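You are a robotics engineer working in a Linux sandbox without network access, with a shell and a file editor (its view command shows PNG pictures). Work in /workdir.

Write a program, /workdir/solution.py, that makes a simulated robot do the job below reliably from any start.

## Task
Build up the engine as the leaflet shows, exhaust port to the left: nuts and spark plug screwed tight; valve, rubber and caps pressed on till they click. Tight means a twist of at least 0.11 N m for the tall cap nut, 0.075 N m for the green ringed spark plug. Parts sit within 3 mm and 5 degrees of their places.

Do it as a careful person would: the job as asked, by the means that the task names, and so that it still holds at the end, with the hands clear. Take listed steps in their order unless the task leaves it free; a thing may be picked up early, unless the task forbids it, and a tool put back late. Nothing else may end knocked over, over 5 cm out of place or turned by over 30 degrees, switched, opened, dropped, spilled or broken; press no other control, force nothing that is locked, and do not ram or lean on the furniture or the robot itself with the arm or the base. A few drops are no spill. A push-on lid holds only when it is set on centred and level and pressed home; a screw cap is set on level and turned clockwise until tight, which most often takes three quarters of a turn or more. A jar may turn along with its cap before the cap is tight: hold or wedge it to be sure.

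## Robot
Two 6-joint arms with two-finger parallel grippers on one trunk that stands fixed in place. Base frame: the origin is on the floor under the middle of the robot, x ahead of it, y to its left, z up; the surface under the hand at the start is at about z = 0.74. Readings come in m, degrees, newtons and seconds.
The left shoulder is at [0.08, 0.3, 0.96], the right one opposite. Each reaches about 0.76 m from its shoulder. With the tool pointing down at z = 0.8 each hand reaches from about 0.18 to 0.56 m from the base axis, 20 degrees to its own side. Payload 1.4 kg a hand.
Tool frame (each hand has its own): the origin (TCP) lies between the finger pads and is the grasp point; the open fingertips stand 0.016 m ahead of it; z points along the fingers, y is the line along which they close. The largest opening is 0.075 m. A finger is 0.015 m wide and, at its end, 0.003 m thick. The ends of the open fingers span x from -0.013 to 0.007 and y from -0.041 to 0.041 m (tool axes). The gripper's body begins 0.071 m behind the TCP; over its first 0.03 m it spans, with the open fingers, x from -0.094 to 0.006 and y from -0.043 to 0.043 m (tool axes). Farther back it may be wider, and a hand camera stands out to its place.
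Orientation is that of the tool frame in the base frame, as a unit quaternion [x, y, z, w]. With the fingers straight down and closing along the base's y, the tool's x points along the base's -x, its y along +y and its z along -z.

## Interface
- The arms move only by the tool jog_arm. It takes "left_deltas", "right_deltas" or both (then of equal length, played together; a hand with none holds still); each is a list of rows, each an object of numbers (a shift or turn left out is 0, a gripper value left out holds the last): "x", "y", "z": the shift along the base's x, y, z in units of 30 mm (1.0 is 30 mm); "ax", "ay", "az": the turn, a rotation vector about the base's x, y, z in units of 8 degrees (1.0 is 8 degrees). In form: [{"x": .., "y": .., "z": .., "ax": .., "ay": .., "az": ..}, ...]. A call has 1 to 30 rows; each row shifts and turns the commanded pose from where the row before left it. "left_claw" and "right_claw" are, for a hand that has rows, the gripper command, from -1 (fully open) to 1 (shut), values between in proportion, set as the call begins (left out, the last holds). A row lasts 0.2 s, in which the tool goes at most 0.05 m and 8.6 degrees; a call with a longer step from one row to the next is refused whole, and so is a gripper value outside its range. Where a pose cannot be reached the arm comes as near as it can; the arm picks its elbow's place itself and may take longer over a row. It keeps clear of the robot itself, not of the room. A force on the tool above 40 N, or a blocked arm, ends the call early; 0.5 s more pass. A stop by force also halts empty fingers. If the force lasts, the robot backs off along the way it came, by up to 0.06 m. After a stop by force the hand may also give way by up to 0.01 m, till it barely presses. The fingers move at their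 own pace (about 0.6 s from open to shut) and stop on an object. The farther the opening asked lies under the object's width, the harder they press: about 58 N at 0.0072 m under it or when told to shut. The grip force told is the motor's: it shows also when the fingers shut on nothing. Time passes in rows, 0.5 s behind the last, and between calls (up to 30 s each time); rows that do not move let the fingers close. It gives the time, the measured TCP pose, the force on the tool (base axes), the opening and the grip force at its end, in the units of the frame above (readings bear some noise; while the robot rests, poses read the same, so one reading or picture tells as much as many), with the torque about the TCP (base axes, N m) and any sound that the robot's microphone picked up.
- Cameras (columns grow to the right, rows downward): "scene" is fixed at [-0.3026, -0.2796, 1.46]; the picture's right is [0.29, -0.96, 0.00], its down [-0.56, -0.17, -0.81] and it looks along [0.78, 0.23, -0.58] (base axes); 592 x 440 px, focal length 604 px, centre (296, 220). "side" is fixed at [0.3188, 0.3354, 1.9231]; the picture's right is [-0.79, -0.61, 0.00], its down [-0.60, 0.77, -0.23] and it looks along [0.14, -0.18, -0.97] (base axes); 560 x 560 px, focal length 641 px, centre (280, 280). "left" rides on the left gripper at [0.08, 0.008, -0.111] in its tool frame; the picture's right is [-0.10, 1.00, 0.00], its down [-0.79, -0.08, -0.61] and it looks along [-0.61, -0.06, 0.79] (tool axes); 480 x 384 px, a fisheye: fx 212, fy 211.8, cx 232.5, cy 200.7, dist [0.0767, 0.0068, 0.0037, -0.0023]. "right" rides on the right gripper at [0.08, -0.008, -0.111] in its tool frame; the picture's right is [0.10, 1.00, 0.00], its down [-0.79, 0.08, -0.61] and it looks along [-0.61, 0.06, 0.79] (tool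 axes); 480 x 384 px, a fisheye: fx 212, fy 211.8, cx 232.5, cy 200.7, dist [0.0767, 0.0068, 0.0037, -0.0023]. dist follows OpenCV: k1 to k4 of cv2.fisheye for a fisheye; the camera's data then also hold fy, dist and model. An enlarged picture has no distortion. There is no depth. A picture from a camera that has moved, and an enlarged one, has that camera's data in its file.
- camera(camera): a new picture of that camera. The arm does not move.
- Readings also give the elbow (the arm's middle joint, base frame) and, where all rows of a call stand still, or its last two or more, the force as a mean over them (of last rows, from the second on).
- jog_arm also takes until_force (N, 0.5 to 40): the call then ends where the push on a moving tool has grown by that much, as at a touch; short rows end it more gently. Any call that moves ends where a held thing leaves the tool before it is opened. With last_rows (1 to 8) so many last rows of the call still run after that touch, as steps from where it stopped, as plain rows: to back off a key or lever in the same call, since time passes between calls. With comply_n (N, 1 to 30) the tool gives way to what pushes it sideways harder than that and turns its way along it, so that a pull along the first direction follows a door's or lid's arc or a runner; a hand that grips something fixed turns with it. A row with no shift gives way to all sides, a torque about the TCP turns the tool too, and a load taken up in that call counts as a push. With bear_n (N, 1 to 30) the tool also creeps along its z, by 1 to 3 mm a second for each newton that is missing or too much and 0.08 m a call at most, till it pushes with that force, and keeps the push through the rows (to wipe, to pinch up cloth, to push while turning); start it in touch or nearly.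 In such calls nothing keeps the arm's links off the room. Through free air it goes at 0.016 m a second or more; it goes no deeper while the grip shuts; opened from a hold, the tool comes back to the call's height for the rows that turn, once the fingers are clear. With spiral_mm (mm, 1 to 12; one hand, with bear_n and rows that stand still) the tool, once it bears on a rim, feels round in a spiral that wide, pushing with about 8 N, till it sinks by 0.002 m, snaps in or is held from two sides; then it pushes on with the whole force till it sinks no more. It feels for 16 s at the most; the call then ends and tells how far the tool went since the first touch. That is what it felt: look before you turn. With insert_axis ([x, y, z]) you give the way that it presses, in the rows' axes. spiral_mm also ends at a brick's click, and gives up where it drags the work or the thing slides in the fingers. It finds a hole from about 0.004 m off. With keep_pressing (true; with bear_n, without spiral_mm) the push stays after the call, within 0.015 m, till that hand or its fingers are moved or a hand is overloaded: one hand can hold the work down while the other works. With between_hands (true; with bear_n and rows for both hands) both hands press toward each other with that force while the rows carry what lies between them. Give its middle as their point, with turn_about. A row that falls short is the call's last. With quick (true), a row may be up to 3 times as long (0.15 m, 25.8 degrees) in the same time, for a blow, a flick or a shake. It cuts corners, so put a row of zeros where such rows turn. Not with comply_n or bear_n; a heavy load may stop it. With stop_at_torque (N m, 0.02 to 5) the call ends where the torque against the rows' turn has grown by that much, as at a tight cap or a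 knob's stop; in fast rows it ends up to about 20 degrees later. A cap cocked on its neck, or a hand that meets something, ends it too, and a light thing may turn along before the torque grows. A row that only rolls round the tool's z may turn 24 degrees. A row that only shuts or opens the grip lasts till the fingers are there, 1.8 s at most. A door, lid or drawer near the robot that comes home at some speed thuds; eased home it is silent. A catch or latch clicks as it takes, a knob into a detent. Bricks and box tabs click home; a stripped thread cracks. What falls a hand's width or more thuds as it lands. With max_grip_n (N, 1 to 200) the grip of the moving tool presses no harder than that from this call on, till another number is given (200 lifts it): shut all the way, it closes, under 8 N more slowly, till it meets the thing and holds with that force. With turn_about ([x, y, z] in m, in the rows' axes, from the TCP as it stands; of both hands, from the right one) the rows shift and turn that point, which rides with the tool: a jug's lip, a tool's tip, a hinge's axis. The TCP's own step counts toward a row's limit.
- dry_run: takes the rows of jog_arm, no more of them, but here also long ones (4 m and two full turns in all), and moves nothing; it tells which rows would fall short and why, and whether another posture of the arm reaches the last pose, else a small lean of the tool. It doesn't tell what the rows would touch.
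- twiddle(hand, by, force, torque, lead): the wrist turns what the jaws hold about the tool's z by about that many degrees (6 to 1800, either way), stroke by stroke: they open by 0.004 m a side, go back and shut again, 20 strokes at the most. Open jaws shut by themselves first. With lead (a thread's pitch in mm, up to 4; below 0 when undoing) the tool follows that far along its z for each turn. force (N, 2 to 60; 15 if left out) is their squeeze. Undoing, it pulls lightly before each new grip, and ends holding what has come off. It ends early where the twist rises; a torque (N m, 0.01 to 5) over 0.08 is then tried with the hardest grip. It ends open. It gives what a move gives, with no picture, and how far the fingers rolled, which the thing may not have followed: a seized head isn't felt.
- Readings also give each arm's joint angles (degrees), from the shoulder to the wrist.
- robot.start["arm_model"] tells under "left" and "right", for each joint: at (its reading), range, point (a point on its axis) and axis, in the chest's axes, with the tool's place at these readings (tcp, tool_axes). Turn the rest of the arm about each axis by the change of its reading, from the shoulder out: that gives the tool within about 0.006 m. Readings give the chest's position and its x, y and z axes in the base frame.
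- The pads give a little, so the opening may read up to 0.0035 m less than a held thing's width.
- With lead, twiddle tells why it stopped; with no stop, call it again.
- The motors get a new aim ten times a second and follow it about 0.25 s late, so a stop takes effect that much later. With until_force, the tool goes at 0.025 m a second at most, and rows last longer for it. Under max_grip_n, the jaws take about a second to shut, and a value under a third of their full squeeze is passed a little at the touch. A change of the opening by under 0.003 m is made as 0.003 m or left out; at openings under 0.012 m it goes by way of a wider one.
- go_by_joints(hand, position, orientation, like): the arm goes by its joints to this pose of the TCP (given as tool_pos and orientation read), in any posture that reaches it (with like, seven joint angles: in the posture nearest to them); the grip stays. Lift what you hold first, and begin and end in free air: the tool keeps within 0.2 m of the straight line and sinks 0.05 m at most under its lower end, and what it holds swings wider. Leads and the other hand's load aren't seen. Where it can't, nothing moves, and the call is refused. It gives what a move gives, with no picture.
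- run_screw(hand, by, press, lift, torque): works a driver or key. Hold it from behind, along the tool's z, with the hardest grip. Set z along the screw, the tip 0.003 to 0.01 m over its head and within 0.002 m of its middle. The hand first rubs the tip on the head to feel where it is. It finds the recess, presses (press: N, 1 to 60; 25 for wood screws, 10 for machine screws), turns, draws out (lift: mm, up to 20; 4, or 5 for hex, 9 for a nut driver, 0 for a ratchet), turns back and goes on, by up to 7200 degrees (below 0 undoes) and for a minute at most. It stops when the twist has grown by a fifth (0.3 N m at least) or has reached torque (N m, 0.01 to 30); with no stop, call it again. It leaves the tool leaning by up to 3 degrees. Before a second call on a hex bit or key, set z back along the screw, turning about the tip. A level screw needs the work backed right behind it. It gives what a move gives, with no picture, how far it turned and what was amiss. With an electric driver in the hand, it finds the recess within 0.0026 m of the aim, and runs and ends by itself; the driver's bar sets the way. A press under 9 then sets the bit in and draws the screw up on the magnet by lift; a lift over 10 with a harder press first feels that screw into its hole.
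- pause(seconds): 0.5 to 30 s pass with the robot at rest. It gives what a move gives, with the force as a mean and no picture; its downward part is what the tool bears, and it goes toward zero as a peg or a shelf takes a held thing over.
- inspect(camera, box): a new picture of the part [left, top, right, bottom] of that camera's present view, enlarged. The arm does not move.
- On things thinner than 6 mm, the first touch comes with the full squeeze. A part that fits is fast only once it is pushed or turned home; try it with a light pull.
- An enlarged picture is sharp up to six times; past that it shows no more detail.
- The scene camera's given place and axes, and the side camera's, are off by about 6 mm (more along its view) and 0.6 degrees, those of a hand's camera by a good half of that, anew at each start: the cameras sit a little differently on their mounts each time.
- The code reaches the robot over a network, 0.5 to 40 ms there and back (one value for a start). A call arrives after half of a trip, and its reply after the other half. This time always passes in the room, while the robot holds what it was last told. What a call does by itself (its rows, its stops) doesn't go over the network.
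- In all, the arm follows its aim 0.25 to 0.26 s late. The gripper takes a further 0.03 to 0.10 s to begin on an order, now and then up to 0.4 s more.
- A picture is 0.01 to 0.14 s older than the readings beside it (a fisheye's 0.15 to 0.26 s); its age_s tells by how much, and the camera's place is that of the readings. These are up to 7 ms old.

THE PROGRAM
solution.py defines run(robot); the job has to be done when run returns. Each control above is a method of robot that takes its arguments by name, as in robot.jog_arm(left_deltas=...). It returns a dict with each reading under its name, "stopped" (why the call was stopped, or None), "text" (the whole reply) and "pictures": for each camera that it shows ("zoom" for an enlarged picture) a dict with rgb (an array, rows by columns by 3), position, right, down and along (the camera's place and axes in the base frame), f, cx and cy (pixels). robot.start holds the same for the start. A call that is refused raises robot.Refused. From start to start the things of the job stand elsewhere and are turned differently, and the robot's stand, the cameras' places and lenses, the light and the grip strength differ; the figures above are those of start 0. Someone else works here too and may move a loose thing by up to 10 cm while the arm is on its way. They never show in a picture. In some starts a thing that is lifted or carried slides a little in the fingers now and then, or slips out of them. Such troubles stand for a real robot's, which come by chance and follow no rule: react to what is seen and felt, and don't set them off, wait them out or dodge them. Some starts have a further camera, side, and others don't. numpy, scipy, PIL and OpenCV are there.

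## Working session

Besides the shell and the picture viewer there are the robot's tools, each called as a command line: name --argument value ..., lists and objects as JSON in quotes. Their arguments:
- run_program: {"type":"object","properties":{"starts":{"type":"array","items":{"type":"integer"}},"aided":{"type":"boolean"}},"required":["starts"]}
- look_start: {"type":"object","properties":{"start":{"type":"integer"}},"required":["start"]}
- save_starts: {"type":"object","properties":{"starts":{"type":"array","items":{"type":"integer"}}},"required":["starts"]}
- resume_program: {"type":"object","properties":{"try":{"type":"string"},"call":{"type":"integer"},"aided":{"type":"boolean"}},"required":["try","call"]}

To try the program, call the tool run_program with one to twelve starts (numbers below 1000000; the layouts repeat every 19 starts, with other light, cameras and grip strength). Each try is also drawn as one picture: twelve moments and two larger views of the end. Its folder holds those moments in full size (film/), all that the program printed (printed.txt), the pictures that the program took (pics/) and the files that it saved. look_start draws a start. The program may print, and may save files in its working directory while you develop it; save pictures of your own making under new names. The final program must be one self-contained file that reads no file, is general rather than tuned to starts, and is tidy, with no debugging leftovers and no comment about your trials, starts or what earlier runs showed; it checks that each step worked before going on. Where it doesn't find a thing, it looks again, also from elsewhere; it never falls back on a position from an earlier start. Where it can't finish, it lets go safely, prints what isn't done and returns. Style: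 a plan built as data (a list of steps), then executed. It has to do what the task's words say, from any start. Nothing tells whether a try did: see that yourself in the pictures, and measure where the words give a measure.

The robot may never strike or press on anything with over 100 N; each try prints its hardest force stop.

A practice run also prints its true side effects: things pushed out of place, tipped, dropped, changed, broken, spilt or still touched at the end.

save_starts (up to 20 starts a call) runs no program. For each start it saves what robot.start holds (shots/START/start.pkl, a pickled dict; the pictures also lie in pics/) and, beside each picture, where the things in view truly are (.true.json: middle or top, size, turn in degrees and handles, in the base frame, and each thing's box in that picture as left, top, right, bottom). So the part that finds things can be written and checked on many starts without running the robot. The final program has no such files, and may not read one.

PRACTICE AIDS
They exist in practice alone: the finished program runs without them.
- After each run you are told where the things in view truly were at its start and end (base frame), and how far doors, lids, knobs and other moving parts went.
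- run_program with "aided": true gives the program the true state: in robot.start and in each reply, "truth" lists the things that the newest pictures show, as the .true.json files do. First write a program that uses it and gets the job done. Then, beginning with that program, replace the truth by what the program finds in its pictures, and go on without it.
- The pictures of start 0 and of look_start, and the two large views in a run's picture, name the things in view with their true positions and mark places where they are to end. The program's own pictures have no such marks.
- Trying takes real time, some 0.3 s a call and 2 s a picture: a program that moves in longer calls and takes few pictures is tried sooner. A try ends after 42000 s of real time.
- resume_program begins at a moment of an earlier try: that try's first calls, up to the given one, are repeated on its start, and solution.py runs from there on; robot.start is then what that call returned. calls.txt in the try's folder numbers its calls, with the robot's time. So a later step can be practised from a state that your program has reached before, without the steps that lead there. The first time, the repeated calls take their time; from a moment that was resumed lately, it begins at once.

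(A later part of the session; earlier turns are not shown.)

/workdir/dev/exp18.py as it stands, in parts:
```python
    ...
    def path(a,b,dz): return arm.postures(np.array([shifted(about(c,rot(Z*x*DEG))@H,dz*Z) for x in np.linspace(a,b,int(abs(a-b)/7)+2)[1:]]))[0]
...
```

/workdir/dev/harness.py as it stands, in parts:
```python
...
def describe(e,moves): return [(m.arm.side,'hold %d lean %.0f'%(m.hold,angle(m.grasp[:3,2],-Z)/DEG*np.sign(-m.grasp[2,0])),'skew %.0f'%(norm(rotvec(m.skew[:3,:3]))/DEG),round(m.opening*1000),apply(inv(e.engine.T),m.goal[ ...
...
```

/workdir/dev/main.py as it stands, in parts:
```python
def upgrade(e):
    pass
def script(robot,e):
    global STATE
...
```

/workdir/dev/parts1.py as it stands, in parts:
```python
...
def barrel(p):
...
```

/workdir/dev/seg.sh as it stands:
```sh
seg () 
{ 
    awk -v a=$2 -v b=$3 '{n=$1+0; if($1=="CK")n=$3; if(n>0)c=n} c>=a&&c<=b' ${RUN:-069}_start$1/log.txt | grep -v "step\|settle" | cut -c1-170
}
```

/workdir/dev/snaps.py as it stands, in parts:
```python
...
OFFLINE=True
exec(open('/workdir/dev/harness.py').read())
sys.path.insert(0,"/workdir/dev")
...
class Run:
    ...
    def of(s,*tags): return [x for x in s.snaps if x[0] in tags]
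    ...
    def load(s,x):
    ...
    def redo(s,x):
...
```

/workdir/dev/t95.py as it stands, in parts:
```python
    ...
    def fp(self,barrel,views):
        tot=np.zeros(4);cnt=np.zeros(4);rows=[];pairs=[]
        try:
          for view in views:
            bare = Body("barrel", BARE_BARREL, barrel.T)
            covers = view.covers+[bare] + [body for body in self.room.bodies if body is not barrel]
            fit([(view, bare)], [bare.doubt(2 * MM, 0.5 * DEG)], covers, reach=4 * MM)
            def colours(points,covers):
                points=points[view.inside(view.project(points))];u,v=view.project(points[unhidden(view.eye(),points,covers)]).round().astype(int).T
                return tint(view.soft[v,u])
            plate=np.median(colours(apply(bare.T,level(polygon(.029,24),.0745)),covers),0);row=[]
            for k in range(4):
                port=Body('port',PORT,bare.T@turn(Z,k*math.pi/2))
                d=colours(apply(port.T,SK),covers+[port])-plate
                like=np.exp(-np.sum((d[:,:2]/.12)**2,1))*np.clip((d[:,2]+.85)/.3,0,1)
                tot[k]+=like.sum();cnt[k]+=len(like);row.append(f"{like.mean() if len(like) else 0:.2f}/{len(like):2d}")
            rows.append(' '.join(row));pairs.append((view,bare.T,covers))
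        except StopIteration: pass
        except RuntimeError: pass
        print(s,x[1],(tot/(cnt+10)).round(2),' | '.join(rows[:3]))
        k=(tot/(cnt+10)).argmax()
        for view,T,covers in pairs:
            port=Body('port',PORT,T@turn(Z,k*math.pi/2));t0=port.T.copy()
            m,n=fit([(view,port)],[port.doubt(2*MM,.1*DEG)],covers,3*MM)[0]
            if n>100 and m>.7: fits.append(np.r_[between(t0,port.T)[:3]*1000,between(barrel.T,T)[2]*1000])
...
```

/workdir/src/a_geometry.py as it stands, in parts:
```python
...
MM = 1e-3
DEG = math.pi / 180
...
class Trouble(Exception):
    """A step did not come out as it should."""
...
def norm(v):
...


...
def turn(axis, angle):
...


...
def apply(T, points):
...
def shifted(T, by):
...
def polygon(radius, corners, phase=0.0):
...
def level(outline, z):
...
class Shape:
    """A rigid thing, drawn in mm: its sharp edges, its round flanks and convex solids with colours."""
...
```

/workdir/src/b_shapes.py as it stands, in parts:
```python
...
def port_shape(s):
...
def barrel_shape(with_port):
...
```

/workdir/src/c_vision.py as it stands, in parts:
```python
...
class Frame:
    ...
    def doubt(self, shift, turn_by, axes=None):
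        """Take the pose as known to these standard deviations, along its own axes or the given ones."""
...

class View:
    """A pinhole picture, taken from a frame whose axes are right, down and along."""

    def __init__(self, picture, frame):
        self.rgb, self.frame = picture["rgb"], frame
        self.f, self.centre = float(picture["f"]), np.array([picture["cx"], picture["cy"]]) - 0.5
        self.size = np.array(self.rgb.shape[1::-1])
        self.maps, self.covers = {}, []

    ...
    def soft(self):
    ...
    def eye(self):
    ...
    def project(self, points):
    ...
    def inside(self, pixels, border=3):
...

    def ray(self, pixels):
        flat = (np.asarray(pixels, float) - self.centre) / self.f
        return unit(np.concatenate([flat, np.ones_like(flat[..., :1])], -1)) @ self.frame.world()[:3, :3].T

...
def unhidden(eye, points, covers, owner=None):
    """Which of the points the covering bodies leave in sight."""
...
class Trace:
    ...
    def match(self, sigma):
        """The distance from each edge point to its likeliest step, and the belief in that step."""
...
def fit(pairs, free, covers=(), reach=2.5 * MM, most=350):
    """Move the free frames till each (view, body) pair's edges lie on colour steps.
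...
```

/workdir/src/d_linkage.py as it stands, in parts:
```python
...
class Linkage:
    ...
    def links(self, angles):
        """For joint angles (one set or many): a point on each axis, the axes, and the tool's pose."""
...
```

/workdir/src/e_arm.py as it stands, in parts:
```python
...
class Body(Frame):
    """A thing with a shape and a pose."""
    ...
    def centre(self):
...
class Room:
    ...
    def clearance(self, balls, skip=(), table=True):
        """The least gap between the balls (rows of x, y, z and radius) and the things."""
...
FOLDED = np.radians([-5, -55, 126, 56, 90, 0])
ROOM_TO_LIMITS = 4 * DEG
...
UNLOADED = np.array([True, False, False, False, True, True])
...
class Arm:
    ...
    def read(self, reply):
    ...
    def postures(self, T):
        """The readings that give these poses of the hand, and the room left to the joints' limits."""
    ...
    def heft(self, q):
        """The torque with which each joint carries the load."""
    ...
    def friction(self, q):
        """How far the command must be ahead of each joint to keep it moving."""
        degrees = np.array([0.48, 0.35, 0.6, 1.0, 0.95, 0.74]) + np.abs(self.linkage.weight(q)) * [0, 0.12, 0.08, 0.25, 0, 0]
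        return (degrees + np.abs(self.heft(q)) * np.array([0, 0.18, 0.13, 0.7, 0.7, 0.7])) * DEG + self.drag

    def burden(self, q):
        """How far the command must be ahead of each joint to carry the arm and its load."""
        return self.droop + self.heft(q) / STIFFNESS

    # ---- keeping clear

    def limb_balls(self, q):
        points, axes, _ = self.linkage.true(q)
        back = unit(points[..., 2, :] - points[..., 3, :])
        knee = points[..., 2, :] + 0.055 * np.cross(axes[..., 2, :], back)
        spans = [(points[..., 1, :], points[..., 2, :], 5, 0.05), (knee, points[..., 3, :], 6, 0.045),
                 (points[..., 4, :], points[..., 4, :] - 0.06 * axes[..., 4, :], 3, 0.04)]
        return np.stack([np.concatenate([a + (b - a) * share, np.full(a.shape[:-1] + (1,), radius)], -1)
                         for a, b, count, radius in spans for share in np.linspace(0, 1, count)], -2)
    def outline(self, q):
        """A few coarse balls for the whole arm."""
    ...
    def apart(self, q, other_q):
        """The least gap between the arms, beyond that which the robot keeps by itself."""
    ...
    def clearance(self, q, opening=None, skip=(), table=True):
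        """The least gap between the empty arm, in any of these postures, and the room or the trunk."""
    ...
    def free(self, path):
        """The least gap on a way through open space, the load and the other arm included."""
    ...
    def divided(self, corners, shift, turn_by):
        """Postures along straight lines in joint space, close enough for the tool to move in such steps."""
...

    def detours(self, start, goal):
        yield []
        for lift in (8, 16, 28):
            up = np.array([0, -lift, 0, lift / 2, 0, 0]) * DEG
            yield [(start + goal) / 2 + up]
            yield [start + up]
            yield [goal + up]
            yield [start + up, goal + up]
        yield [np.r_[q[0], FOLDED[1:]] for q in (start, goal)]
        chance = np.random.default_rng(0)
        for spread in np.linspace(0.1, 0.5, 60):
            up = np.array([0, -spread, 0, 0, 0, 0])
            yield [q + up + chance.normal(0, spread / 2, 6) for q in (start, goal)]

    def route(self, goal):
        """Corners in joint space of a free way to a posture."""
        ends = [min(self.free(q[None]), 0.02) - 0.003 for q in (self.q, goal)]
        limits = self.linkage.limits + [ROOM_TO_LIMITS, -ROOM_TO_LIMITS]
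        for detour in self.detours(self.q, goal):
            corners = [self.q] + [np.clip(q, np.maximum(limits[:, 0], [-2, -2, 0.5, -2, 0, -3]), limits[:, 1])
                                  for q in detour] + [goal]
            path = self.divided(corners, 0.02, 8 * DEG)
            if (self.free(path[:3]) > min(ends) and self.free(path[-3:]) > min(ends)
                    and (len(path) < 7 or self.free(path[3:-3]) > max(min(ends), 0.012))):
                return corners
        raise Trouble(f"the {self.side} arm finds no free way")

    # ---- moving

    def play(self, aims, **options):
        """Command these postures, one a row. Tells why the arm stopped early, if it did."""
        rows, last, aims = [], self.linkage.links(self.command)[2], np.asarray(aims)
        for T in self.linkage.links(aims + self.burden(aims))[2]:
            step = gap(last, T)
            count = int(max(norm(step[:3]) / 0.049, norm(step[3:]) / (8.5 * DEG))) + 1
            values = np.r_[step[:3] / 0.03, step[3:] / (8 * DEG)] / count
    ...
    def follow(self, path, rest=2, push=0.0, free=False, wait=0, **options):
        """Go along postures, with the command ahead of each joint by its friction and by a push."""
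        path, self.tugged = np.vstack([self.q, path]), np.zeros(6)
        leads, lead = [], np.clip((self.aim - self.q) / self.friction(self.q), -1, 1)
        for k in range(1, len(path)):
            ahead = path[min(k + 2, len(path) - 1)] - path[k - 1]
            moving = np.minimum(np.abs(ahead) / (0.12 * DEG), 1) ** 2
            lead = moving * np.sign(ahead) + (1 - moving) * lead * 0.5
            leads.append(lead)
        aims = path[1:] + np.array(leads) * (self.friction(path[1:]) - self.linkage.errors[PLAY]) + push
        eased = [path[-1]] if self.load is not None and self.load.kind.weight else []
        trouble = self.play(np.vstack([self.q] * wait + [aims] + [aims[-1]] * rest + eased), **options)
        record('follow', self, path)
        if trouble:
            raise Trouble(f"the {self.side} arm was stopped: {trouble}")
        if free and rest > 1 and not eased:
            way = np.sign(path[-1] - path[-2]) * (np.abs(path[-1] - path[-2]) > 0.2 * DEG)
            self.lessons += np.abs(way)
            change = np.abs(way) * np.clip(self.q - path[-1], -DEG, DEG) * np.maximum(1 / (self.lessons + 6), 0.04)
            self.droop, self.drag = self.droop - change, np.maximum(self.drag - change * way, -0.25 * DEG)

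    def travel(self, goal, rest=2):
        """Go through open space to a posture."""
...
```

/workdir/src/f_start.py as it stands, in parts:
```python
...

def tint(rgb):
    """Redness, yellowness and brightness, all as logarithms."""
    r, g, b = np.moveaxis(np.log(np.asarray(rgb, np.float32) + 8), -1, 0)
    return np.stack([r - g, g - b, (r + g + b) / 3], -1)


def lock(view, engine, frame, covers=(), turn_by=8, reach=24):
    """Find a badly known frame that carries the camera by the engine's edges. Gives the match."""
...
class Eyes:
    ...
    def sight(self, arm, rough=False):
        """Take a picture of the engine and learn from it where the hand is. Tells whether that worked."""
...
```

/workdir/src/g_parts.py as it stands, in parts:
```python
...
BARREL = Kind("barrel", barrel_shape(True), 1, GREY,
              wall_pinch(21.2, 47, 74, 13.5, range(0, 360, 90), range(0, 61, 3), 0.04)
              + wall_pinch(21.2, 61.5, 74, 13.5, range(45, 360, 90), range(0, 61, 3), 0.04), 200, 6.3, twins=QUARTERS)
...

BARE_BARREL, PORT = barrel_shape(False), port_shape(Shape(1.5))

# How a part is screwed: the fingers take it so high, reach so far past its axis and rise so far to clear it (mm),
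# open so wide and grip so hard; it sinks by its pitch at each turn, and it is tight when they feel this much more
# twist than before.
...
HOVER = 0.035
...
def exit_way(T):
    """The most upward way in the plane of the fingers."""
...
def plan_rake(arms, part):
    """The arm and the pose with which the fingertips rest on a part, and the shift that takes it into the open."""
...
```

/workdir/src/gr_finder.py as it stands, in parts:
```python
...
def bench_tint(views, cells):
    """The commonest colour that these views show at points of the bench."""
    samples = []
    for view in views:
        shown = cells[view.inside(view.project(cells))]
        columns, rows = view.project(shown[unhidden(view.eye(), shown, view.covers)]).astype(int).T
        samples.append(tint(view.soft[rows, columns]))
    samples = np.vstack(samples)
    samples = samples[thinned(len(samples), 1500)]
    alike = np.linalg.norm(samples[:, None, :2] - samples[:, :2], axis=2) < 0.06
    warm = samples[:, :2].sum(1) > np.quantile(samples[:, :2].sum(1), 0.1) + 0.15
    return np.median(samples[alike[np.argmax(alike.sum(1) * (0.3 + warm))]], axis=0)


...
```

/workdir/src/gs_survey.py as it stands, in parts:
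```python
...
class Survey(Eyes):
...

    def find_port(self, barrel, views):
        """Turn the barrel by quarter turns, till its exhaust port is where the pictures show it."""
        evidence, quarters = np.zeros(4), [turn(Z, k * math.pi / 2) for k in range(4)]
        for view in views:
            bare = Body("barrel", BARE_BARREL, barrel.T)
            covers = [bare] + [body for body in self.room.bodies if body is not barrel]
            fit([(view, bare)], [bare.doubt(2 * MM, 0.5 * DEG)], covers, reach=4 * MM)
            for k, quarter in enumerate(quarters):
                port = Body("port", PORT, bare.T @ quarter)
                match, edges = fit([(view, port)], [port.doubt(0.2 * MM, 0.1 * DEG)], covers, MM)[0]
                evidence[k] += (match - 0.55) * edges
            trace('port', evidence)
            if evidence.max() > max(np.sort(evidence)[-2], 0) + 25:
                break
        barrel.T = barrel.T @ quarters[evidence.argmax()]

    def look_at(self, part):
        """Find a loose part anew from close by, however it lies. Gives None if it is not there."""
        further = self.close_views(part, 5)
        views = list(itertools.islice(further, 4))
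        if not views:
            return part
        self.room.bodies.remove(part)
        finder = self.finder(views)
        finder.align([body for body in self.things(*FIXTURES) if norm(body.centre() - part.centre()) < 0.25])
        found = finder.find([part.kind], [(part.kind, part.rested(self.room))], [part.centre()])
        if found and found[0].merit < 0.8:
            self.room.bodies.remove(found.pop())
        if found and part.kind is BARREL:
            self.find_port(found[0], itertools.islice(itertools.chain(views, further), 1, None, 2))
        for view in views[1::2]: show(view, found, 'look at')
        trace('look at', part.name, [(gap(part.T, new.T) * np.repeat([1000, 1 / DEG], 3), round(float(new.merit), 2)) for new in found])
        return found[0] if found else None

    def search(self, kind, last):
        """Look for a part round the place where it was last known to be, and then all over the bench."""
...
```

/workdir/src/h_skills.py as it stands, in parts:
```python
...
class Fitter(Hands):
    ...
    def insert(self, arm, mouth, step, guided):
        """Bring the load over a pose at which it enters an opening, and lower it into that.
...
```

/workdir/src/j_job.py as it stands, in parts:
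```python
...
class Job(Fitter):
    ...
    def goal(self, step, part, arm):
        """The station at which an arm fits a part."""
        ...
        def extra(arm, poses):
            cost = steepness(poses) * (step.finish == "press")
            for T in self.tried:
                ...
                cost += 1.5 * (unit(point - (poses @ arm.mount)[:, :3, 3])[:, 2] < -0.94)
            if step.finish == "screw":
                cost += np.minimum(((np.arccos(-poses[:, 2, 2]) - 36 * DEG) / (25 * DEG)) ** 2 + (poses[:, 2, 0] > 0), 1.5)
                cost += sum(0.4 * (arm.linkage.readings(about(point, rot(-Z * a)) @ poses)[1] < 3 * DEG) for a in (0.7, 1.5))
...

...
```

```bash
cd /workdir/dev; sed -i 's/except RuntimeError: pass/except (RuntimeError,Trouble): pass/' t95.py; python3 t95.py 2>&1 | grep -v Warn | cut -c1-150 | tail -22
```

```text
41 496 [0.41 0.   0.   0.  ] 0.48/55 0.00/ 0 0.00/ 0 0.00/55 | 0.40/ 5 0.00/ 0 0.01/50 0.00/55 | 0.00/ 0 0.00/ 0 0.00/55 0.00/55
41 537 [0.   0.   0.02 0.55] 0.00/ 0 0.00/55 0.06/55 0.00/ 0 | 0.00/ 0 0.02/29 0.00/55 0.49/55 | 0.00/50 0.00/55 0.00/16 0.00/ 0
41 587 [0.62 0.02 0.01 0.  ] 0.00/ 0 0.00/ 0 0.01/50 0.00/55 | 0.00/ 0 0.02/40 0.00/55 0.00/44 | 0.85/55 0.03/36 0.02/44 0.02/55
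44 690 [0.01 0.01 0.71 0.01] 0.00/50 0.00/55 0.53/15 0.00/ 0 | 0.02/29 0.01/55 0.78/55 0.01/25 | 0.00/ 0 0.00/55 0.89/55 0.00/ 0
46 551 [0.   0.03 0.   0.  ] 0.00/ 0 0.00/55 0.00/55 0.00/ 0 | 0.00/ 0 0.14/18 0.00/55 0.00/55
46 585 [0.47 0.03 0.01 0.01] 0.54/47 0.05/55 0.02/44 0.00/ 0 | 0.50/55 0.02/55 0.00/ 0 0.01/27
50 505 [0.55 0.   0.   0.  ] 0.00/ 0 0.00/42 0.00/55 0.00/49 | 0.66/55 0.01/55 0.01/40 0.00/18 | 0.54/38 0.00/ 0 0.00/55 0.00/55
50 536 [0.  0.  0.  0.7] 0.00/ 0 0.00/55 0.00/36 0.83/20 | 0.00/30 0.00/ 0 0.00/55 0.27/ 3 | 0.01/21 0.00/55 0.00/40 0.58/ 5
54 1005 [0.   0.01 0.   0.61] 0.00/ 0 0.00/55 0.00/55 0.00/ 0 | 0.00/44 0.00/55 0.00/53 0.58/29 | 0.00/50 0.00/55 0.01/23 0.00/ 0
54 1051 [0.03 0.31 0.   0.04] 0.24/12 0.00/ 0 0.00/55 0.09/55 | 0.00/ 0 0.35/33 0.00/55 0.03/51 | 0.00/40 0.50/55 0.00/55 0.00/38
58 548 [0.57 0.   0.   0.  ] 0.44/55 0.00/50 0.00/ 0 0.00/ 0 | 0.80/55 0.01/55 0.00/40 0.00/18
61 476 [0.71 0.   0.01 0.  ] 0.72/31 0.00/55 0.02/18 0.00/ 0 | 0.78/55 0.01/29 0.00/ 0 0.00/ 3 | 0.98/55 0.00/55 0.00/ 0 0.01/44
62 489 [0.01 0.01 0.59 0.  ] 0.00/23 0.01/53 0.00/ 0 0.00/55 | 0.00/ 0 0.00/ 0 0.00/ 0 0.00/55 | 0.00/31 0.00/ 0 0.58/50 0.00/55
71 505 [0.68 0.   0.   0.02] 0.56/50 0.00/55 0.01/ 3 0.00/ 0 | 0.81/55 0.00/50 0.00/ 0 0.02/ 9 | 0.77/55 0.00/55 0.00/ 0 0.08/ 3
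72 518 [0.   0.   0.   0.66] 0.00/ 0 0.00/ 0 0.00/50 0.62/55 | 0.00/ 0 0.00/41 0.00/55 0.56/31 | 0.00/40 0.00/14 0.00/55 0.89/55
72 556 [0.   0.01 0.67 0.  ] 0.00/ 0 0.02/55 0.81/55 0.00/ 0 | 0.00/55 0.00/55 0.66/29 0.00/ 0 | 0.00/ 9 0.00/55 0.50/50 0.00/ 0
74 921 [0.   0.66 0.   0.  ] 0.00/ 0 0.00/ 0 0.00/50 0.00/55 | 0.00/ 0 0.57/36 0.00/55 0.01/51 | 0.00/50 0.00/ 0 0.02/15 0.00/55
74 970 [0.67 0.   0.   0.02] 0.00/ 0 0.00/55 0.01/55 0.00/ 0 | 0.56/50 0.00/55 0.00/ 5 0.00/ 0 | 0.78/55 0.00/55 0.00/49 0.01/ 5
[[-3.6 -0.8 -0.1 -0.5 -1.3 -1.8  0.   0.3 -1.4 -2.9 -0.4  0.1]
 [-1.8  1.2  0.8  0.9  1.1 -1.2  1.8  0.2 -1.4 -0.9 -0.5  0.2]
 [ 1.4 -1.4 -1.8  4.1  3.6  1.8  2.9 -2.4  4.1  0.2 -0.8  2.4]
 [ 0.2 -0.   1.9 -0.1  4.4  0.4  1.4  1.7  1.   0.   0.9  0. ]]
```

```bash
cd /workdir/runs; . ../dev/seg.sh; RUN=073 seg 50 905 1020 | grep -v "lock\|line up\|off \|sink\|examine\|level" | cut -c1-190 | head -50; echo; grep -n "nut" 073_start50/log.txt | grep -v "examine\|load\|locate\|room" | cut -c1-190 | head -50
```

```text
905 load washer 0.99 94 [ 0.08  0.05 -0.19 -0.52  0.15 -0.18] opening 14.20
907 triangulate [0.95 0.94 0.94 0.74 0.91 0.75] [ 0.17  0.11 -0.35  0.51 -0.75 -0.04]
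963 lowered [-0.32 -0.32 -2.69 -2.04  5.05 -0.  ]
CK call 966 t 1039 cpu 158 placed washer
968 locate washer [0.96 0.96 0.34 0.29] [-1.16 -0.87  2.28 -0.13 -0.29 -0.03]
968 standing 2.31 False
CK call 968 t 1039 cpu 158 done 12 washer
976 look at washer [(array([-1.64, -0.67, -0.06, -0.13,  0.27,  0.  ]), 1.07)]
976 plan washer 11.81 [('right', 'hold 42 lean 50', 'skew 15', 38, [0.2, -0.12, 0.0], 1.0), ('left', 'hold 39 lean 30', 'skew 0', 30, [-0.03, 0.03, 0.18], 1.0)]
washer: the right arm finds no free way
CK call 979 t 1062 cpu 164 trouble
986 look at washer [(array([ 0.07,  0.73, -0.02, -0.01, -0.22, -0.01]), 1.11)]
986 plan washer 12.88 [('right', 'hold 42 lean 50', 'skew 15', 38, [0.2, -0.12, -0.0], 1.0), ('left', 'hold 33 lean -6', 'skew 0', 30, [-0.03, 0.03, 0.18], 1.0)]
washer: the right arm finds no free way
CK call 989 t 1090 cpu 171 trouble
995 look at washer [(array([ 0.02,  0.07, -0.01,  0.11,  0.06,  0.01]), 1.11)]
995 plan washer 13.89 [('right', 'hold 42 lean 50', 'skew 15', 38, [0.2, -0.12, 0.0], 1.0), ('left', 'hold 33 lean -6', 'skew 0', 30, [-0.03, 0.03, 0.18], 1.0)]
washer: the right arm finds no free way
CK call 998 t 1110 cpu 177 trouble
1005 look at washer [(array([-0.02, -0.06,  0.02, -0.12, -0.04, -0.01]), 1.12)]
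1005 plan washer 14.87 [('right', 'hold 42 lean 50', 'skew 15', 38, [0.2, -0.12, 0.0], 1.0), ('left', 'hold 33 lean -6', 'skew 0', 30, [-0.03, 0.03, 0.18], 1.0)]
washer: the right arm finds no free way
CK call 1008 t 1137 cpu 184 trouble
FAILED [(12, 'washer')]
1015 look at nut [(array([-1.28, -1.39, -0.03, -0.73,  0.12, -0.69]), 1.06)]
1015 plan nut 1.22 [('left', 'hold 20 lean 24', 'skew 0', 29, [0.03, 0.03, 0.18], 1.0)]
nut: the left arm finds no free way
CK call 1017 t 1158 cpu 192 trouble

3:found [('block', [330.0, 9.0, 14.0], 0, 1.2), ('board', [10.0, -155.0, 7.0], 0, 1.01), ('base gasket', [-199.0, -161.0, 15.0], 0, 1.11), ('head gasket', [-318.0, -157.0, 15.0], 0, 1.14), (
639:1015 look at nut [(array([-1.28, -1.39, -0.03, -0.73,  0.12, -0.69]), 1.06)]
640:1015 plan nut 1.22 [('left', 'hold 20 lean 24', 'skew 0', 29, [0.03, 0.03, 0.18], 1.0)]
641:nut: the left arm finds no free way
643:1023 look at nut [(array([-0.26, -0.21,  0.02, -0.05,  0.01, -0.22]), 1.06)]
644:1023 plan nut 1.65 [('right', 'hold 25 lean 54', 'skew 0', 29, [0.03, 0.03, 0.18], 1.0)]
696:CK call 1090 t 1239 cpu 201 placed nut
814:CK call 1214 t 1543 cpu 204 done 14 nut
815:1221 look at nut [(array([-0.48, -0.36,  0.06,  1.51, -0.8 , -0.03]), 1.19)]
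816:1221 plan nut 6.80 [('left', 'hold 124 lean -90', 'skew 0', 40, [-0.31, 0.0, 0.01], -0.0), ('left', 'hold 26 lean 60', 'skew 0', 29, [-0.03, -0.03, 0.18], 1.0)]
826:nut: the left arm was stopped: stopped in row 6 (left hand): the held thing left the tool; the commanded pose is now the measured one
828:1247 look at nut []
829:1280 look at nut [(array([ 0.5 ,  0.32,  0.06,  0.39, -0.57,  0.43]), 1.14)]
830:1280 plan nut 10.98 [('left', 'hold 111 lean 88', 'skew 0', 21, [-0.24, 0.05, 0.01], -0.0), ('left', 'hold 26 lean 60', 'skew 0', 29, [-0.03, -0.03, 0.18], 1.0)]
843:nut: the left arm was stopped: stopped in row 6 (left hand): the held thing left the tool; the commanded pose is now the measured one
845:1305 look at nut [(array([ -7.13,   8.88, -35.52,  -0.52,   0.22,  30.11]), 1.14)]
846:1305 plan nut inf []
848:nut: the right arm finds no free way
850:1316 look at nut [(array([-0.78, -0.8 ,  0.52,  0.06,  0.03, -0.18]), 1.12)]
851:1316 plan nut 5.87 [('left', 'hold 124 lean 90', 'skew 0', 40, [-0.31, 0.0, 0.01], 0.0), ('left', 'hold 26 lean 60', 'skew 0', 29, [-0.03, -0.03, 0.18], 1.0)]
870:1349 look at nut [(array([ 0.44, -0.61,  0.17, -0.25,  0.2 ,  0.24]), 1.12)]
871:1349 plan nut 2.86 [('left', 'hold 26 lean 60', 'skew 0', 29, [-0.03, -0.03, 0.18], 1.0)]
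912:CK call 1404 t 1800 cpu 245 placed nut
1030:CK call 1526 t 2099 cpu 248 done 15 nut
1031:1533 look at nut [(array([-0.51,  0.42,  0.4 ,  0.22,  0.15, -0.03]), 0.98)]
1032:1533 plan nut 6.56 [('left', 'hold 41 lean -112', 'skew 0', 29, [-0.22, 0.06, 0.01], 0.0), ('left', 'hold 26 lean 60', 'skew 0', 29, [0.03, -0.03, 0.18], 1.0)]
1037:nut: the nut is not where it was
1039:1548 look at nut []
1040:1571 look at nut [(array([ 0.17,  1.02,  1.99,  0.07, -0.46, -0.25]), 1.06)]
1041:1571 plan nut inf []
1043:nut: the left arm was stopped: out of reach
1045:1579 look at nut [(array([ 1.03,  0.37,  0.  , -0.05, -0.17,  0.3 ]), 1.15)]
1046:1579 plan nut 5.51 [('left', 'hold 124 lean -90', 'skew 0', 40, [-0.31, 0.0, 0.01], -0.0), ('left', 'hold 26 lean 60', 'skew 0', 29, [0.03, -0.03, 0.18], 1.0)]
1065:1613 look at nut [(array([-0.35, -0.87,  0.21, -0.27,  0.21,  0.  ]), 1.13)]
1066:1613 plan nut 2.44 [('left', 'hold 26 lean 60', 'skew 0', 29, [0.03, -0.03, 0.18], 1.0)]
1104:CK call 1665 t 2304 cpu 285 placed nut
1222:CK call 1787 t 2606 cpu 289 done 16 nut
1223:1795 look at nut [(array([ 1.28, -1.27, -2.02, -0.12,  0.01,  0.14]), 1.03)]
1224:1795 plan nut inf []
1226:nut: the right arm finds no free way
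1228:1806 look at nut [(array([-0.68, -0.05,  0.08,  0.32,  0.17, -0.08]), 1.11)]
1229:1806 plan nut inf []
1231:nut: the right arm finds no free way
1233:1816 look at nut [(array([-0.07, -0.37,  0.01,  0.03, -0.01, -0.08]), 1.11)]
1234:1816 plan nut inf []
1236:nut: the right arm finds no free way
1238:1826 look at nut [(array([-0.13,  0.18, -0.03, -0.07, -0.03,  0.06]), 1.11)]
1239:1826 plan nut inf []
1241:nut: the right arm finds no free way
1243:FAILED [(12, 'washer'), (16, 'nut')]
```

```bash
cd /workdir; cat > /tmp/e3.py <<'E'
import sys;sys.path.insert(0,'/workdir/dev');from sub import *
f='src/gs_survey.py'
cut(f,"    def find_port(self, barrel, views):","    def look_at(self, part):",'''    def find_port(self, barrel, views):
        """Turn the barrel by quarter turns, till its exhaust port is where the pictures show the grey of its top face."""
        grey, shown, quarters = np.full(4, 2.5), np.full(4, 10), [turn(Z, k * math.pi / 2) for k in range(4)]
        for view in views:
            bare = Body("barrel", BARE_BARREL, barrel.T)
            covers = view.covers + [bare] + [body for body in self.room.bodies if body is not barrel]
            fit([(view, bare)], [bare.doubt(2 * MM, 0.5 * DEG)], covers, reach=4 * MM)
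            face = view.tints(apply(bare.T, BARREL_FACE), covers)
            for k, quarter in enumerate(quarters if len(face) > 5 else []):
                port = Body("port", PORT, bare.T @ quarter)
                off = view.tints(apply(port.T, PORT_BACK), covers + [port]) - np.median(face, 0)
                grey[k] += np.exp(-np.sum((off[:, :2] / 0.12) ** 2, 1)) @ np.clip((off[:, 2] + 0.85) / 0.3, 0, 1)
                shown[k] += len(off)
            second, first = np.sort(grey / shown)[-2:]
            trace('port', grey / shown, shown)
            if first > max(0.3, 3.5 * second) or first > 0.5 and second < 0.26:
                break
        barrel.T = barrel.T @ quarters[np.argmax(grey / shown)]

''')
sub('src/g_parts.py',"BARE_BARREL, PORT = barrel_shape(False), port_shape(Shape(1.5))\n",'''BARE_BARREL, PORT = barrel_shape(False), port_shape(Shape(1.5))
BARREL_FACE = level(polygon(29, 24), 74.5) * MM
PORT_BACK = np.array([(-x, y, 38 + z) for x in range(52, 65, 3) for z, y in polygon(15.5, 30) if z > 7]) * MM
''')
sub('src/f_start.py','''def tint(rgb):
    """Redness, yellowness and brightness, all as logarithms."""
    r, g, b = np.moveaxis(np.log(np.asarray(rgb, np.float32) + 8), -1, 0)
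    return np.stack([r - g, g - b, (r + g + b) / 3], -1)


''','')
sub('src/c_vision.py','''class View:''','''def tint(rgb):
    """Redness, yellowness and brightness, all as logarithms."""
    r, g, b = np.moveaxis(np.log(np.asarray(rgb, np.float32) + 8), -1, 0)
    return np.stack([r - g, g - b, (r + g + b) / 3], -1)


class View:''')
sub('src/c_vision.py','''    def ray(self, pixels):''','''    def tints(self, points, covers):
        """The colours at those of the points that are in sight."""
        points = points[self.inside(self.project(points))]
        columns, rows = np.round(self.project(points[unhidden(self.eye(), points, covers)])).astype(int).T
        return tint(self.soft[rows, columns])

    def ray(self, pixels):''')
cut('src/gr_finder.py','''    samples = []
    for view in views:
        shown''','''    samples = samples[thinned''','''    samples = np.vstack([view.tints(cells, view.covers) for view in views])
''')
sub('src/e_arm.py','''        eased = [path[-1]] if self.load is not None and self.load.kind.weight else []
''','''        eased = [path[-1] - self.relief(path[-1])] if self.load is not None and self.load.kind.weight else []
''')
sub('src/e_arm.py','''    # ---- keeping clear
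''','''    def relief(self, q):
        """How much of a great burden is left to the friction at rest: with the command too far ahead, the arm is stopped."""
        share = np.clip((abs(self.burden(q)[1:4].sum()) - 8.5 * DEG) / (6 * DEG), 0, 0.6)
        return share * self.friction(q) * np.sign(self.heft(q)) * ~UNLOADED

    # ---- keeping clear
''')
sub('src/j_job.py','''            if step.finish == "screw":
                cost += np.minimum(''','''            if step.kind is BARREL:
                cost[poses[:, 2, 2] > -math.cos(43 * DEG)] = np.inf
            if step.finish == "screw":
                cost += np.minimum(''')
E
python3 /tmp/e3.py; cd dev; cat > t97.py <<'E'
exec(open('snaps.py').read())
def trace(*a):pass
R=Run('073_start50')
for n in (976,1015):
    x=[x for x in R.of('moves') if x[1]==n][-1]
    e,a,r=R.redo(x);m=r[0][0];part=a[1];arm=m.arm
    print(n,part.centre(),arm.side,[(b.side,(b.q/DEG).round()) for b in e.arms])
    way=exit_way(part.T@m.grasp);arm.opening=m.opening
    for h in (.08,HOVER,0):
        q,room=arm.postures(shifted(part.T@m.grasp,h*way));print(h,(q/DEG).round(),room/DEG,'apart',arm.apart(q[None],FOLDED),'clear',arm.clearance(q[None]),[round(arm.apart(q[None],np.r_[s*DEG,FOLDED[1:]]),3) for s in (-60,-30,30,60)])
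    print('here',arm.free(arm.q[None]),arm.linkage.links(FOLDED)[2][:3,3],arm.linkage.limits/DEG)
for arm in e.arms: print(arm.side,[arm.linkage.links(np.r_[s*DEG,FOLDED[1:]])[2][:3,3] for s in (-60,0,60)],arm.outline(FOLDED)[:,2].min())
E
python3 t97.py; cd ../runs; sed -n '977,979p;1016,1017p' 073_start50/replies.txt | cut -c1-200
```

```text
976 [0.19 0.27 0.76] right [('left', array([ 29.,   6., 126.,  63., 116.,  33.])), ('right', array([ -5., -55., 126.,  56.,  90.,   0.]))]
0.08 [ 66.  62.  49.  33.  49. -32.] 15.898505159668499 apart -0.002761755299191336 clear 0.020703805182398546 [-0.004, -0.027, 0.03, 0.038]
0.035 [ 67.  63.  57.  23.  49. -31.] 25.747548620779725 apart 0.024349007716212158 clear 0.010835804134607314 [0.001, -0.005, 0.034, 0.042]
0 [ 68.  65.  61.  17.  49. -31.] 31.268694072049808 apart 0.040540965025542726 clear 0.003127839437755941 [0.005, 0.019, 0.045, 0.053]
here 0.01960225169348205 [ 0.24 -0.32  1.07] [[-100.  100.]
 [ -88.  118.]
 [   2.  175.]
 [ -88.   88.]
 [   2.  178.]
 [-118.  118.]]
1015 [0.24 0.22 0.76] left [('left', array([  15.,   -0.,  136.,   56.,  100., -104.])), ('right', array([ -5., -56., 127.,  57.,  91.,   1.]))]
0.08 [-13. -18. 147.  37. 112.  58.] 26.841210711955675 apart 0.3911490721359837 clear 0.03363445152855888 [0.302, 0.394, 0.306, 0.26]
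0.035 [-14. -10. 154.  22. 112.  58.] 20.006174815864398 apart 0.393759572260039 clear 0.011123684689278253 [0.3, 0.399, 0.321, 0.276]
0 [-14.  -0. 158.   9. 112.  58.] 16.060140700336348 apart 0.3984262903662521 clear 0.0062530545421322185 [0.301, 0.406, 0.335, 0.291]
here 0.0274446428224945 [0.24 0.28 1.07] [[-100.  100.]
 [ -88.  118.]
 [   2.  175.]
 [ -88.   88.]
 [   2.  178.]
 [-118.  118.]]
left [array([0.15, 0.14, 1.07]), array([0.24, 0.3 , 1.07]), array([0.15, 0.46, 1.07])] 0.9605526479903045
right [array([ 0.15, -0.46,  1.07]), array([ 0.24, -0.3 ,  1.07]), array([ 0.15, -0.14,  1.07])] 0.9599264694302639
977 jog_arm {'left_deltas': 17} stopped=None | t: 1060.4 / left joints allow a turn about the tool's z of: [140.0, -150.0]
978 jog_arm {'right_deltas': 1, 'right_claw': -0.01333333333333342, 'max_grip_n': 200} stopped=None | t: 1061.3 / right joints allow a turn about the tool's z of: [150.0, -150.0]
979 go_by_joints {'hand': 'right', 'position': [0.2328026047464687, -0.3192103082812184, 1.059573437457186], 'orientation': [0.05359420813550404, 0.9001126941187233, -0.026322905420657544, 0.431545945
1016 jog_arm {'left_deltas': 1, 'left_claw': 0.22666666666666668, 'max_grip_n': 200} stopped=None | t: 1156.9 / left joints allow a turn about the tool's z of: [240.0, -10.0]
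1017 go_by_joints {'hand': 'left', 'position': [0.2648143915649405, 0.28344622852844475, 0.8646461552013437], 'orientation': [0.8629305186050624, -0.48386962383817633, -0.014554083218828284, 0.1449458
```

```bash
cd /workdir; grep -n "FOLDED" src/*.py | cut -c1-150; cat > dev/t98.py <<'E'
import glob,re,sys,collections
tot=collections.defaultdict(list)
for f in sorted(glob.glob('/workdir/runs/0[6-9]*_start*/log.txt')):
    if not re.search(r'/(069|07\d|08\d|09\d)_',f): continue
    cur=None;grip=''
    for l in open(f):
        m=re.match(r"(\d+) plan (.*?) (\S+) \[\('(\w+)', 'hold (\d+) lean (-?\d+)', 'skew (\d+)",l)
        if m: cur=[m[2],int(m[5]),f"{f.split('/')[-2][:3]}/{f.split('/')[-2][9:]}@{m[1]} L{m[6]} s{m[7]}",None,'']
        m=re.match(r"\d+ grip (\S+) of (\S+) (\S+) \[(.*)\]",l)
        if m and cur: cur[3]=f"g{m[1]}/{m[2]} z{m[4].split()[2]}";tot[cur[0]].append(cur)
        if cur and cur[3] and ('held thing left' in l or 'slipped out' in l or 'have missed the' in l): cur[4]='MISS' if 'missed' in l else 'LEFT';cur=None
for k,v in tot.items():
    print(k,len(v),'bad',sum(bool(c[4]) for c in v))
    if k in sys.argv[1:]:
        for c in v:
            if c[4]: print('    ',c)
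        print('   holds',sorted(collections.Counter(c[1] for c in v).items()))
E
python3 dev/t98.py nut plug washer head barrel
```

```text
src/e_arm.py:98:FOLDED = np.radians([-5, -55, 126, 56, 90, 0])
src/e_arm.py:117:        self.fix, self.fixed_at = np.eye(4), FOLDED
src/e_arm.py:118:        self.q, self.slack = FOLDED, np.zeros(6)
src/e_arm.py:249:        yield [np.r_[q[0], FOLDED[1:]] for q in (start, goal)]
src/e_arm.py:344:        if np.abs(self.q - FOLDED).max() > 6 * DEG:
src/e_arm.py:345:            self.travel(FOLDED, rest=0)
src/g_parts.py:285:                   self.arm.apart(path, FOLDED) - 0.005)
oil cap 25 bad 0
valve 24 bad 0
rubber 22 bad 0
dowel 49 bad 0
base gasket 25 bad 0
barrel 53 bad 4
     ['barrel', 88, '069/22@580 L54 s0', 'g29.60/29.35 z0.16', 'LEFT']
     ['barrel', 181, '071/42@240 L39 s0', 'g0.00/42.76 z10.08', 'MISS']
     ['barrel', 34, '073/38@508 L39 s0', 'g28.10/28.26 z-0.67', 'LEFT']
     ['barrel', 91, '073/50@517 L21 s0', 'g27.70/28.08 z-0.28', 'LEFT']
   holds [(14, 1), (23, 1), (25, 2), (28, 2), (29, 2), (32, 1), (34, 1), (44, 1), (54, 2), (59, 2), (70, 1), (72, 1), (73, 2), (74, 2), (83, 1), (86, 2), (87, 1), (88, 2), (89, 1), (91, 1), (95, 1), (98, 2), (100, 2), (103, 1), (133, 1), (135, 3), (139, 1), (181, 3), (199, 1), (259, 1), (263, 1), (265, 4), (286, 1), (289, 1), (306, 1)]
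head gasket 41 bad 7
head 25 bad 1
     ['head', 11, '069/30@759 L42 s0', 'g34.70/33.20 z0.92', 'LEFT']
   holds [(8, 1), (9, 1), (10, 1), (11, 8), (12, 12), (13, 2)]
washer 95 bad 3
     ['washer', 9, '069/24@1274 L30 s0', 'g0.00/16.00 z4.64', 'MISS']
     ['washer', 39, '069/24@1572 L30 s0', 'g13.60/16.00 z1.44', 'LEFT']
     ['washer', 39, '069/30@1359 L30 s0', 'g13.80/16.00 z1.08', 'LEFT']
   holds [(8, 19), (9, 18), (10, 1), (11, 2), (22, 1), (23, 8), (24, 17), (25, 3), (26, 1), (27, 1), (33, 6), (38, 2), (39, 11), (40, 1), (41, 2), (42, 2)]
nut 117 bad 8
     ['nut', 27, '069/24@1759 L66 s0', 'g14.00/15.00 z0.73', 'LEFT']
     ['nut', 26, '073/41@2065 L60 s0', 'g14.10/15.00 z1.04', 'LEFT']
     ['nut', 124, '073/50@1221 L-90 s0', 'g25.40/26.00 z0.19', 'LEFT']
     ['nut', 111, '073/50@1280 L88 s0', 'g12.60/15.00 z1.42', 'LEFT']
     ['nut', 1, '073/54@2409 L-90 s15', 'g0.00/15.00 z9.29', 'MISS']
     ['nut', 124, '073/58@1769 L76 s34', 'g0.00/26.00 z8.94', 'MISS']
     ['nut', 26, '073/62@1339 L60 s0', 'g14.20/15.00 z0.07', 'LEFT']
     ['nut', 31, '073/62@1594 L90 s0', 'g14.20/15.00 z-0.78', 'LEFT']
   holds [(1, 4), (2, 1), (22, 11), (23, 1), (25, 1), (26, 39), (27, 3), (28, 2), (29, 2), (30, 9), (31, 11), (32, 1), (41, 1), (44, 1), (69, 1), (86, 2), (88, 1), (93, 1), (111, 1), (117, 1), (123, 5), (124, 18)]
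plug 32 bad 4
     ['plug', 49, '069/34@2094 L-48 s0', 'g10.50/12.00 z0.19', 'LEFT']
     ['plug', 26, '069/36@2388 L60 s0', 'g11.00/12.00 z-1.1', 'LEFT']
     ['plug', 1, '073/41@2358 L-90 s0', 'g10.70/12.00 z0.7', 'LEFT']
     ['plug', 26, '073/58@2081 L60 s0', 'g10.90/12.00 z-0.59', 'LEFT']
   holds [(0, 1), (1, 2), (7, 2), (8, 1), (9, 1), (22, 1), (26, 8), (27, 1), (28, 5), (30, 1), (32, 2), (49, 2), (50, 1), (66, 1), (89, 1), (115, 2)]
plug cap 25 bad 1
```

```bash
cd /workdir; cat > /tmp/e4.py <<'E'
import sys;sys.path.insert(0,'/workdir/dev');from sub import *
f='src/e_arm.py'
sub(f,"FOLDED = np.radians([-5, -55, 126, 56, 90, 0])","FOLDED = np.radians([0, -55, 126, 56, 90, 0])")
sub(f,"        self.fix, self.fixed_at = np.eye(4), FOLDED\n","        self.home = np.r_[math.copysign(45 * DEG, self.linkage.foot[1]), FOLDED[1:]]\n        self.fix, self.fixed_at = np.eye(4), FOLDED\n")
sub(f,'''        if np.abs(self.q - FOLDED).max() > 6 * DEG:
            self.travel(FOLDED, rest=0)''','''        if np.abs(self.q - self.home).max() > 6 * DEG:
            self.travel(self.home, rest=0)''')
cut(f,"    def detours(self, start, goal):","    # ---- moving",'''    def detours(self, start, goal):
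        """Postures by way of which the arm may get round things, the likeliest first."""
        for lift, q in itertools.product((8, 16, 28), ((start + goal) / 2, start, goal)):
            yield q + np.array([0, -lift, 0, lift / 2, 0, 0]) * DEG
        folded = [np.r_[q[0], FOLDED[1:]] for q in (start, goal)]
        yield from folded
        chance = np.random.default_rng(0)
        for spread, q in zip(np.linspace(0.05, 0.5, 240), itertools.cycle([start, goal, start, goal] + folded)):
            yield q - [0, spread, 0, 0, 0, 0] + chance.normal(0, spread / 2, 6)

    def route(self, goal):
        """Corners in joint space of a free way to a posture. Ways are grown from both ends till they meet."""
        least = min(self.free(self.q[None]), self.free(goal[None]), 0.02) - 0.003
        low, high = (self.linkage.limits + [ROOM_TO_LIMITS, -ROOM_TO_LIMITS]).T

        def leads(way, q, to_end=False):
            path = self.divided([way[-1], q], 0.02, 8 * DEG)
            middle = path[3 * (len(way) == 1):len(path) - 3 * to_end]
            return (not len(middle) or self.free(middle) > max(least, 0.012)) and self.free(path[[0, 1, -2, -1]]) > least

        if leads([self.q], goal, True):
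            return [self.q, goal]
        sides = [[self.q]], [[goal]]
        for detour in self.detours(self.q, goal):
            q, found = np.clip(detour, np.maximum(low, [-2, -2, 0.5, -2, 0, -3]), high), []
            for ways in sides if self.free(q[None]) > max(least, 0.012) else ():
                near = ways[:1] + sorted(ways[1:], key=lambda way: norm(way[-1] - q))[:2]
                found += itertools.islice((way for way in near if leads(way, q)), 1)
                if found and found[-1][0] is ways[0][0]:
                    ways.append(found[-1] + [q])
            if len(found) == 2:
                return found[0] + [q] + found[1][::-1]
        raise Trouble(f"the {self.side} arm finds no free way")

''')
sub(f,"self.free(path[[0, 1, -2, -1]]) > least","self.free(np.r_[path[:3], path[-3:]]) > least")
sub('src/g_parts.py',"self.arm.apart(path, FOLDED)","self.arm.apart(path, self.arm.other.home)")
E
python3 /tmp/e4.py; cd dev; cat >> harness.py <<'E'
E
python3 - <<'E'
import re
s=open('/workdir/dev/harness.py').read()
s=s.replace("def upgrade(e):\n    pass","def upgrade(e):\n    for a in e.arms:\n        if not hasattr(a,'home'): a.home=np.r_[math.copysign(45*DEG,a.linkage.foot[1]),FOLDED[1:]]")
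open('/workdir/dev/harness.py','w').write(s)
E
tail -4 harness.py; cat > t97.py <<'E'
import time
exec(open('snaps.py').read())
def trace(*a):pass
R=Run('073_start50')
for n in (976,1015,1305,1795):
    x=[x for x in R.of('moves') if x[1]==n][-1]
    e,a,r=R.redo(x);part=a[1]
    print(n,r[1],describe(e,r[0]))
    if r[0]: m=r[0][0];arm=m.arm;arm.opening=m.opening;T=shifted(part.T@m.grasp,.08*exit_way(part.T@m.grasp))
    else: arm,T,sh=plan_rake(e.arms,part);arm.opening=0;T=shifted(T,HOVER*exit_way(T))
    for o in (arm.other,arm):
        t=time.time();c=o.route(o.home if o is arm.other else arm.postures(T)[0]);print('  ',o.side,len(c),round(time.time()-t,2),o.free(o.divided(c,.02,8*DEG)),[(q/DEG).round().astype(int).tolist() for q in c]);o.q=c[-1]
# all travels
ts=[];bad=0
for s in (50,46,54):
  R=Run(f'073_start{s}');S=R.of('get_level','look_at','gauge')
  for x,y in list(zip(S,S[1:]))[::2]:
    e,_,_=R.load(x);e2,_,_=R.load(y)
    for arm,b in zip(e.arms,e2.arms):
        if np.abs(arm.q-b.q).max()<.2 or arm.load is not None: continue
        arm.other.q=arm.other.home;t=time.time()
        try: c=arm.route(b.q);ts.append((time.time()-t,len(c)))
        except Trouble: bad+=1;print('bad',s,x[1],y[1],arm.free(arm.q[None]),arm.free(b.q[None]),time.time()-t)
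ts=np.array(ts);print(len(ts),bad,ts.mean(0),ts.max(0))
E
python3 t97.py
```

```text
    e,(a,k)=U(io.BytesIO(zlib.decompress(x[3]))).load();ROBOT.n=n
    if 'upgrade' in globals(): upgrade(e)
    for arm in e.arms: arm.read(ROBOT.start)
    return e,aTraceback (most recent call last):
  File "/workdir/dev/t97.py", line 7, in <module>
    e,a,r=R.redo(x);part=a[1]
          ~~~~~~^^^
  File "<string>", line 57, in redo
  File "<string>", line 92, in g
  File "/workdir/src/j_job.py", line 41, in moves
    return plan_moves(self.arms, part, [self.goal(step, part, arm).screen() for arm in self.arms])
  File "/workdir/src/g_parts.py", line 470, in plan_moves
    moves, cost = cheapest_way(stations, [np.inf], goals, 1)
                  ~~~~~~~~~~~~^^^^^^^^^^^^^^^^^^^^^^^^^^^^^^
  File "/workdir/src/g_parts.py", line 456, in cheapest_way
    sure &= stations[side][node].confirm(hold) & target.confirm(hold)
            ~~~~~~~~~~~~~~~~~~~~~~~~~~~~^^^^^^
  File "/workdir/src/g_parts.py", line 315, in confirm
    self.check(hold, spin)
    ~~~~~~~~~~^^^^^^^^^^^^
  File "/workdir/src/g_parts.py", line 285, in check
    self.arm.apart(path, self.arm.other.home) - 0.005)
                         ^^^^^^^^^^^^^^^^^^^
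AttributeError: 'Arm' object has no attribute 'home'
```

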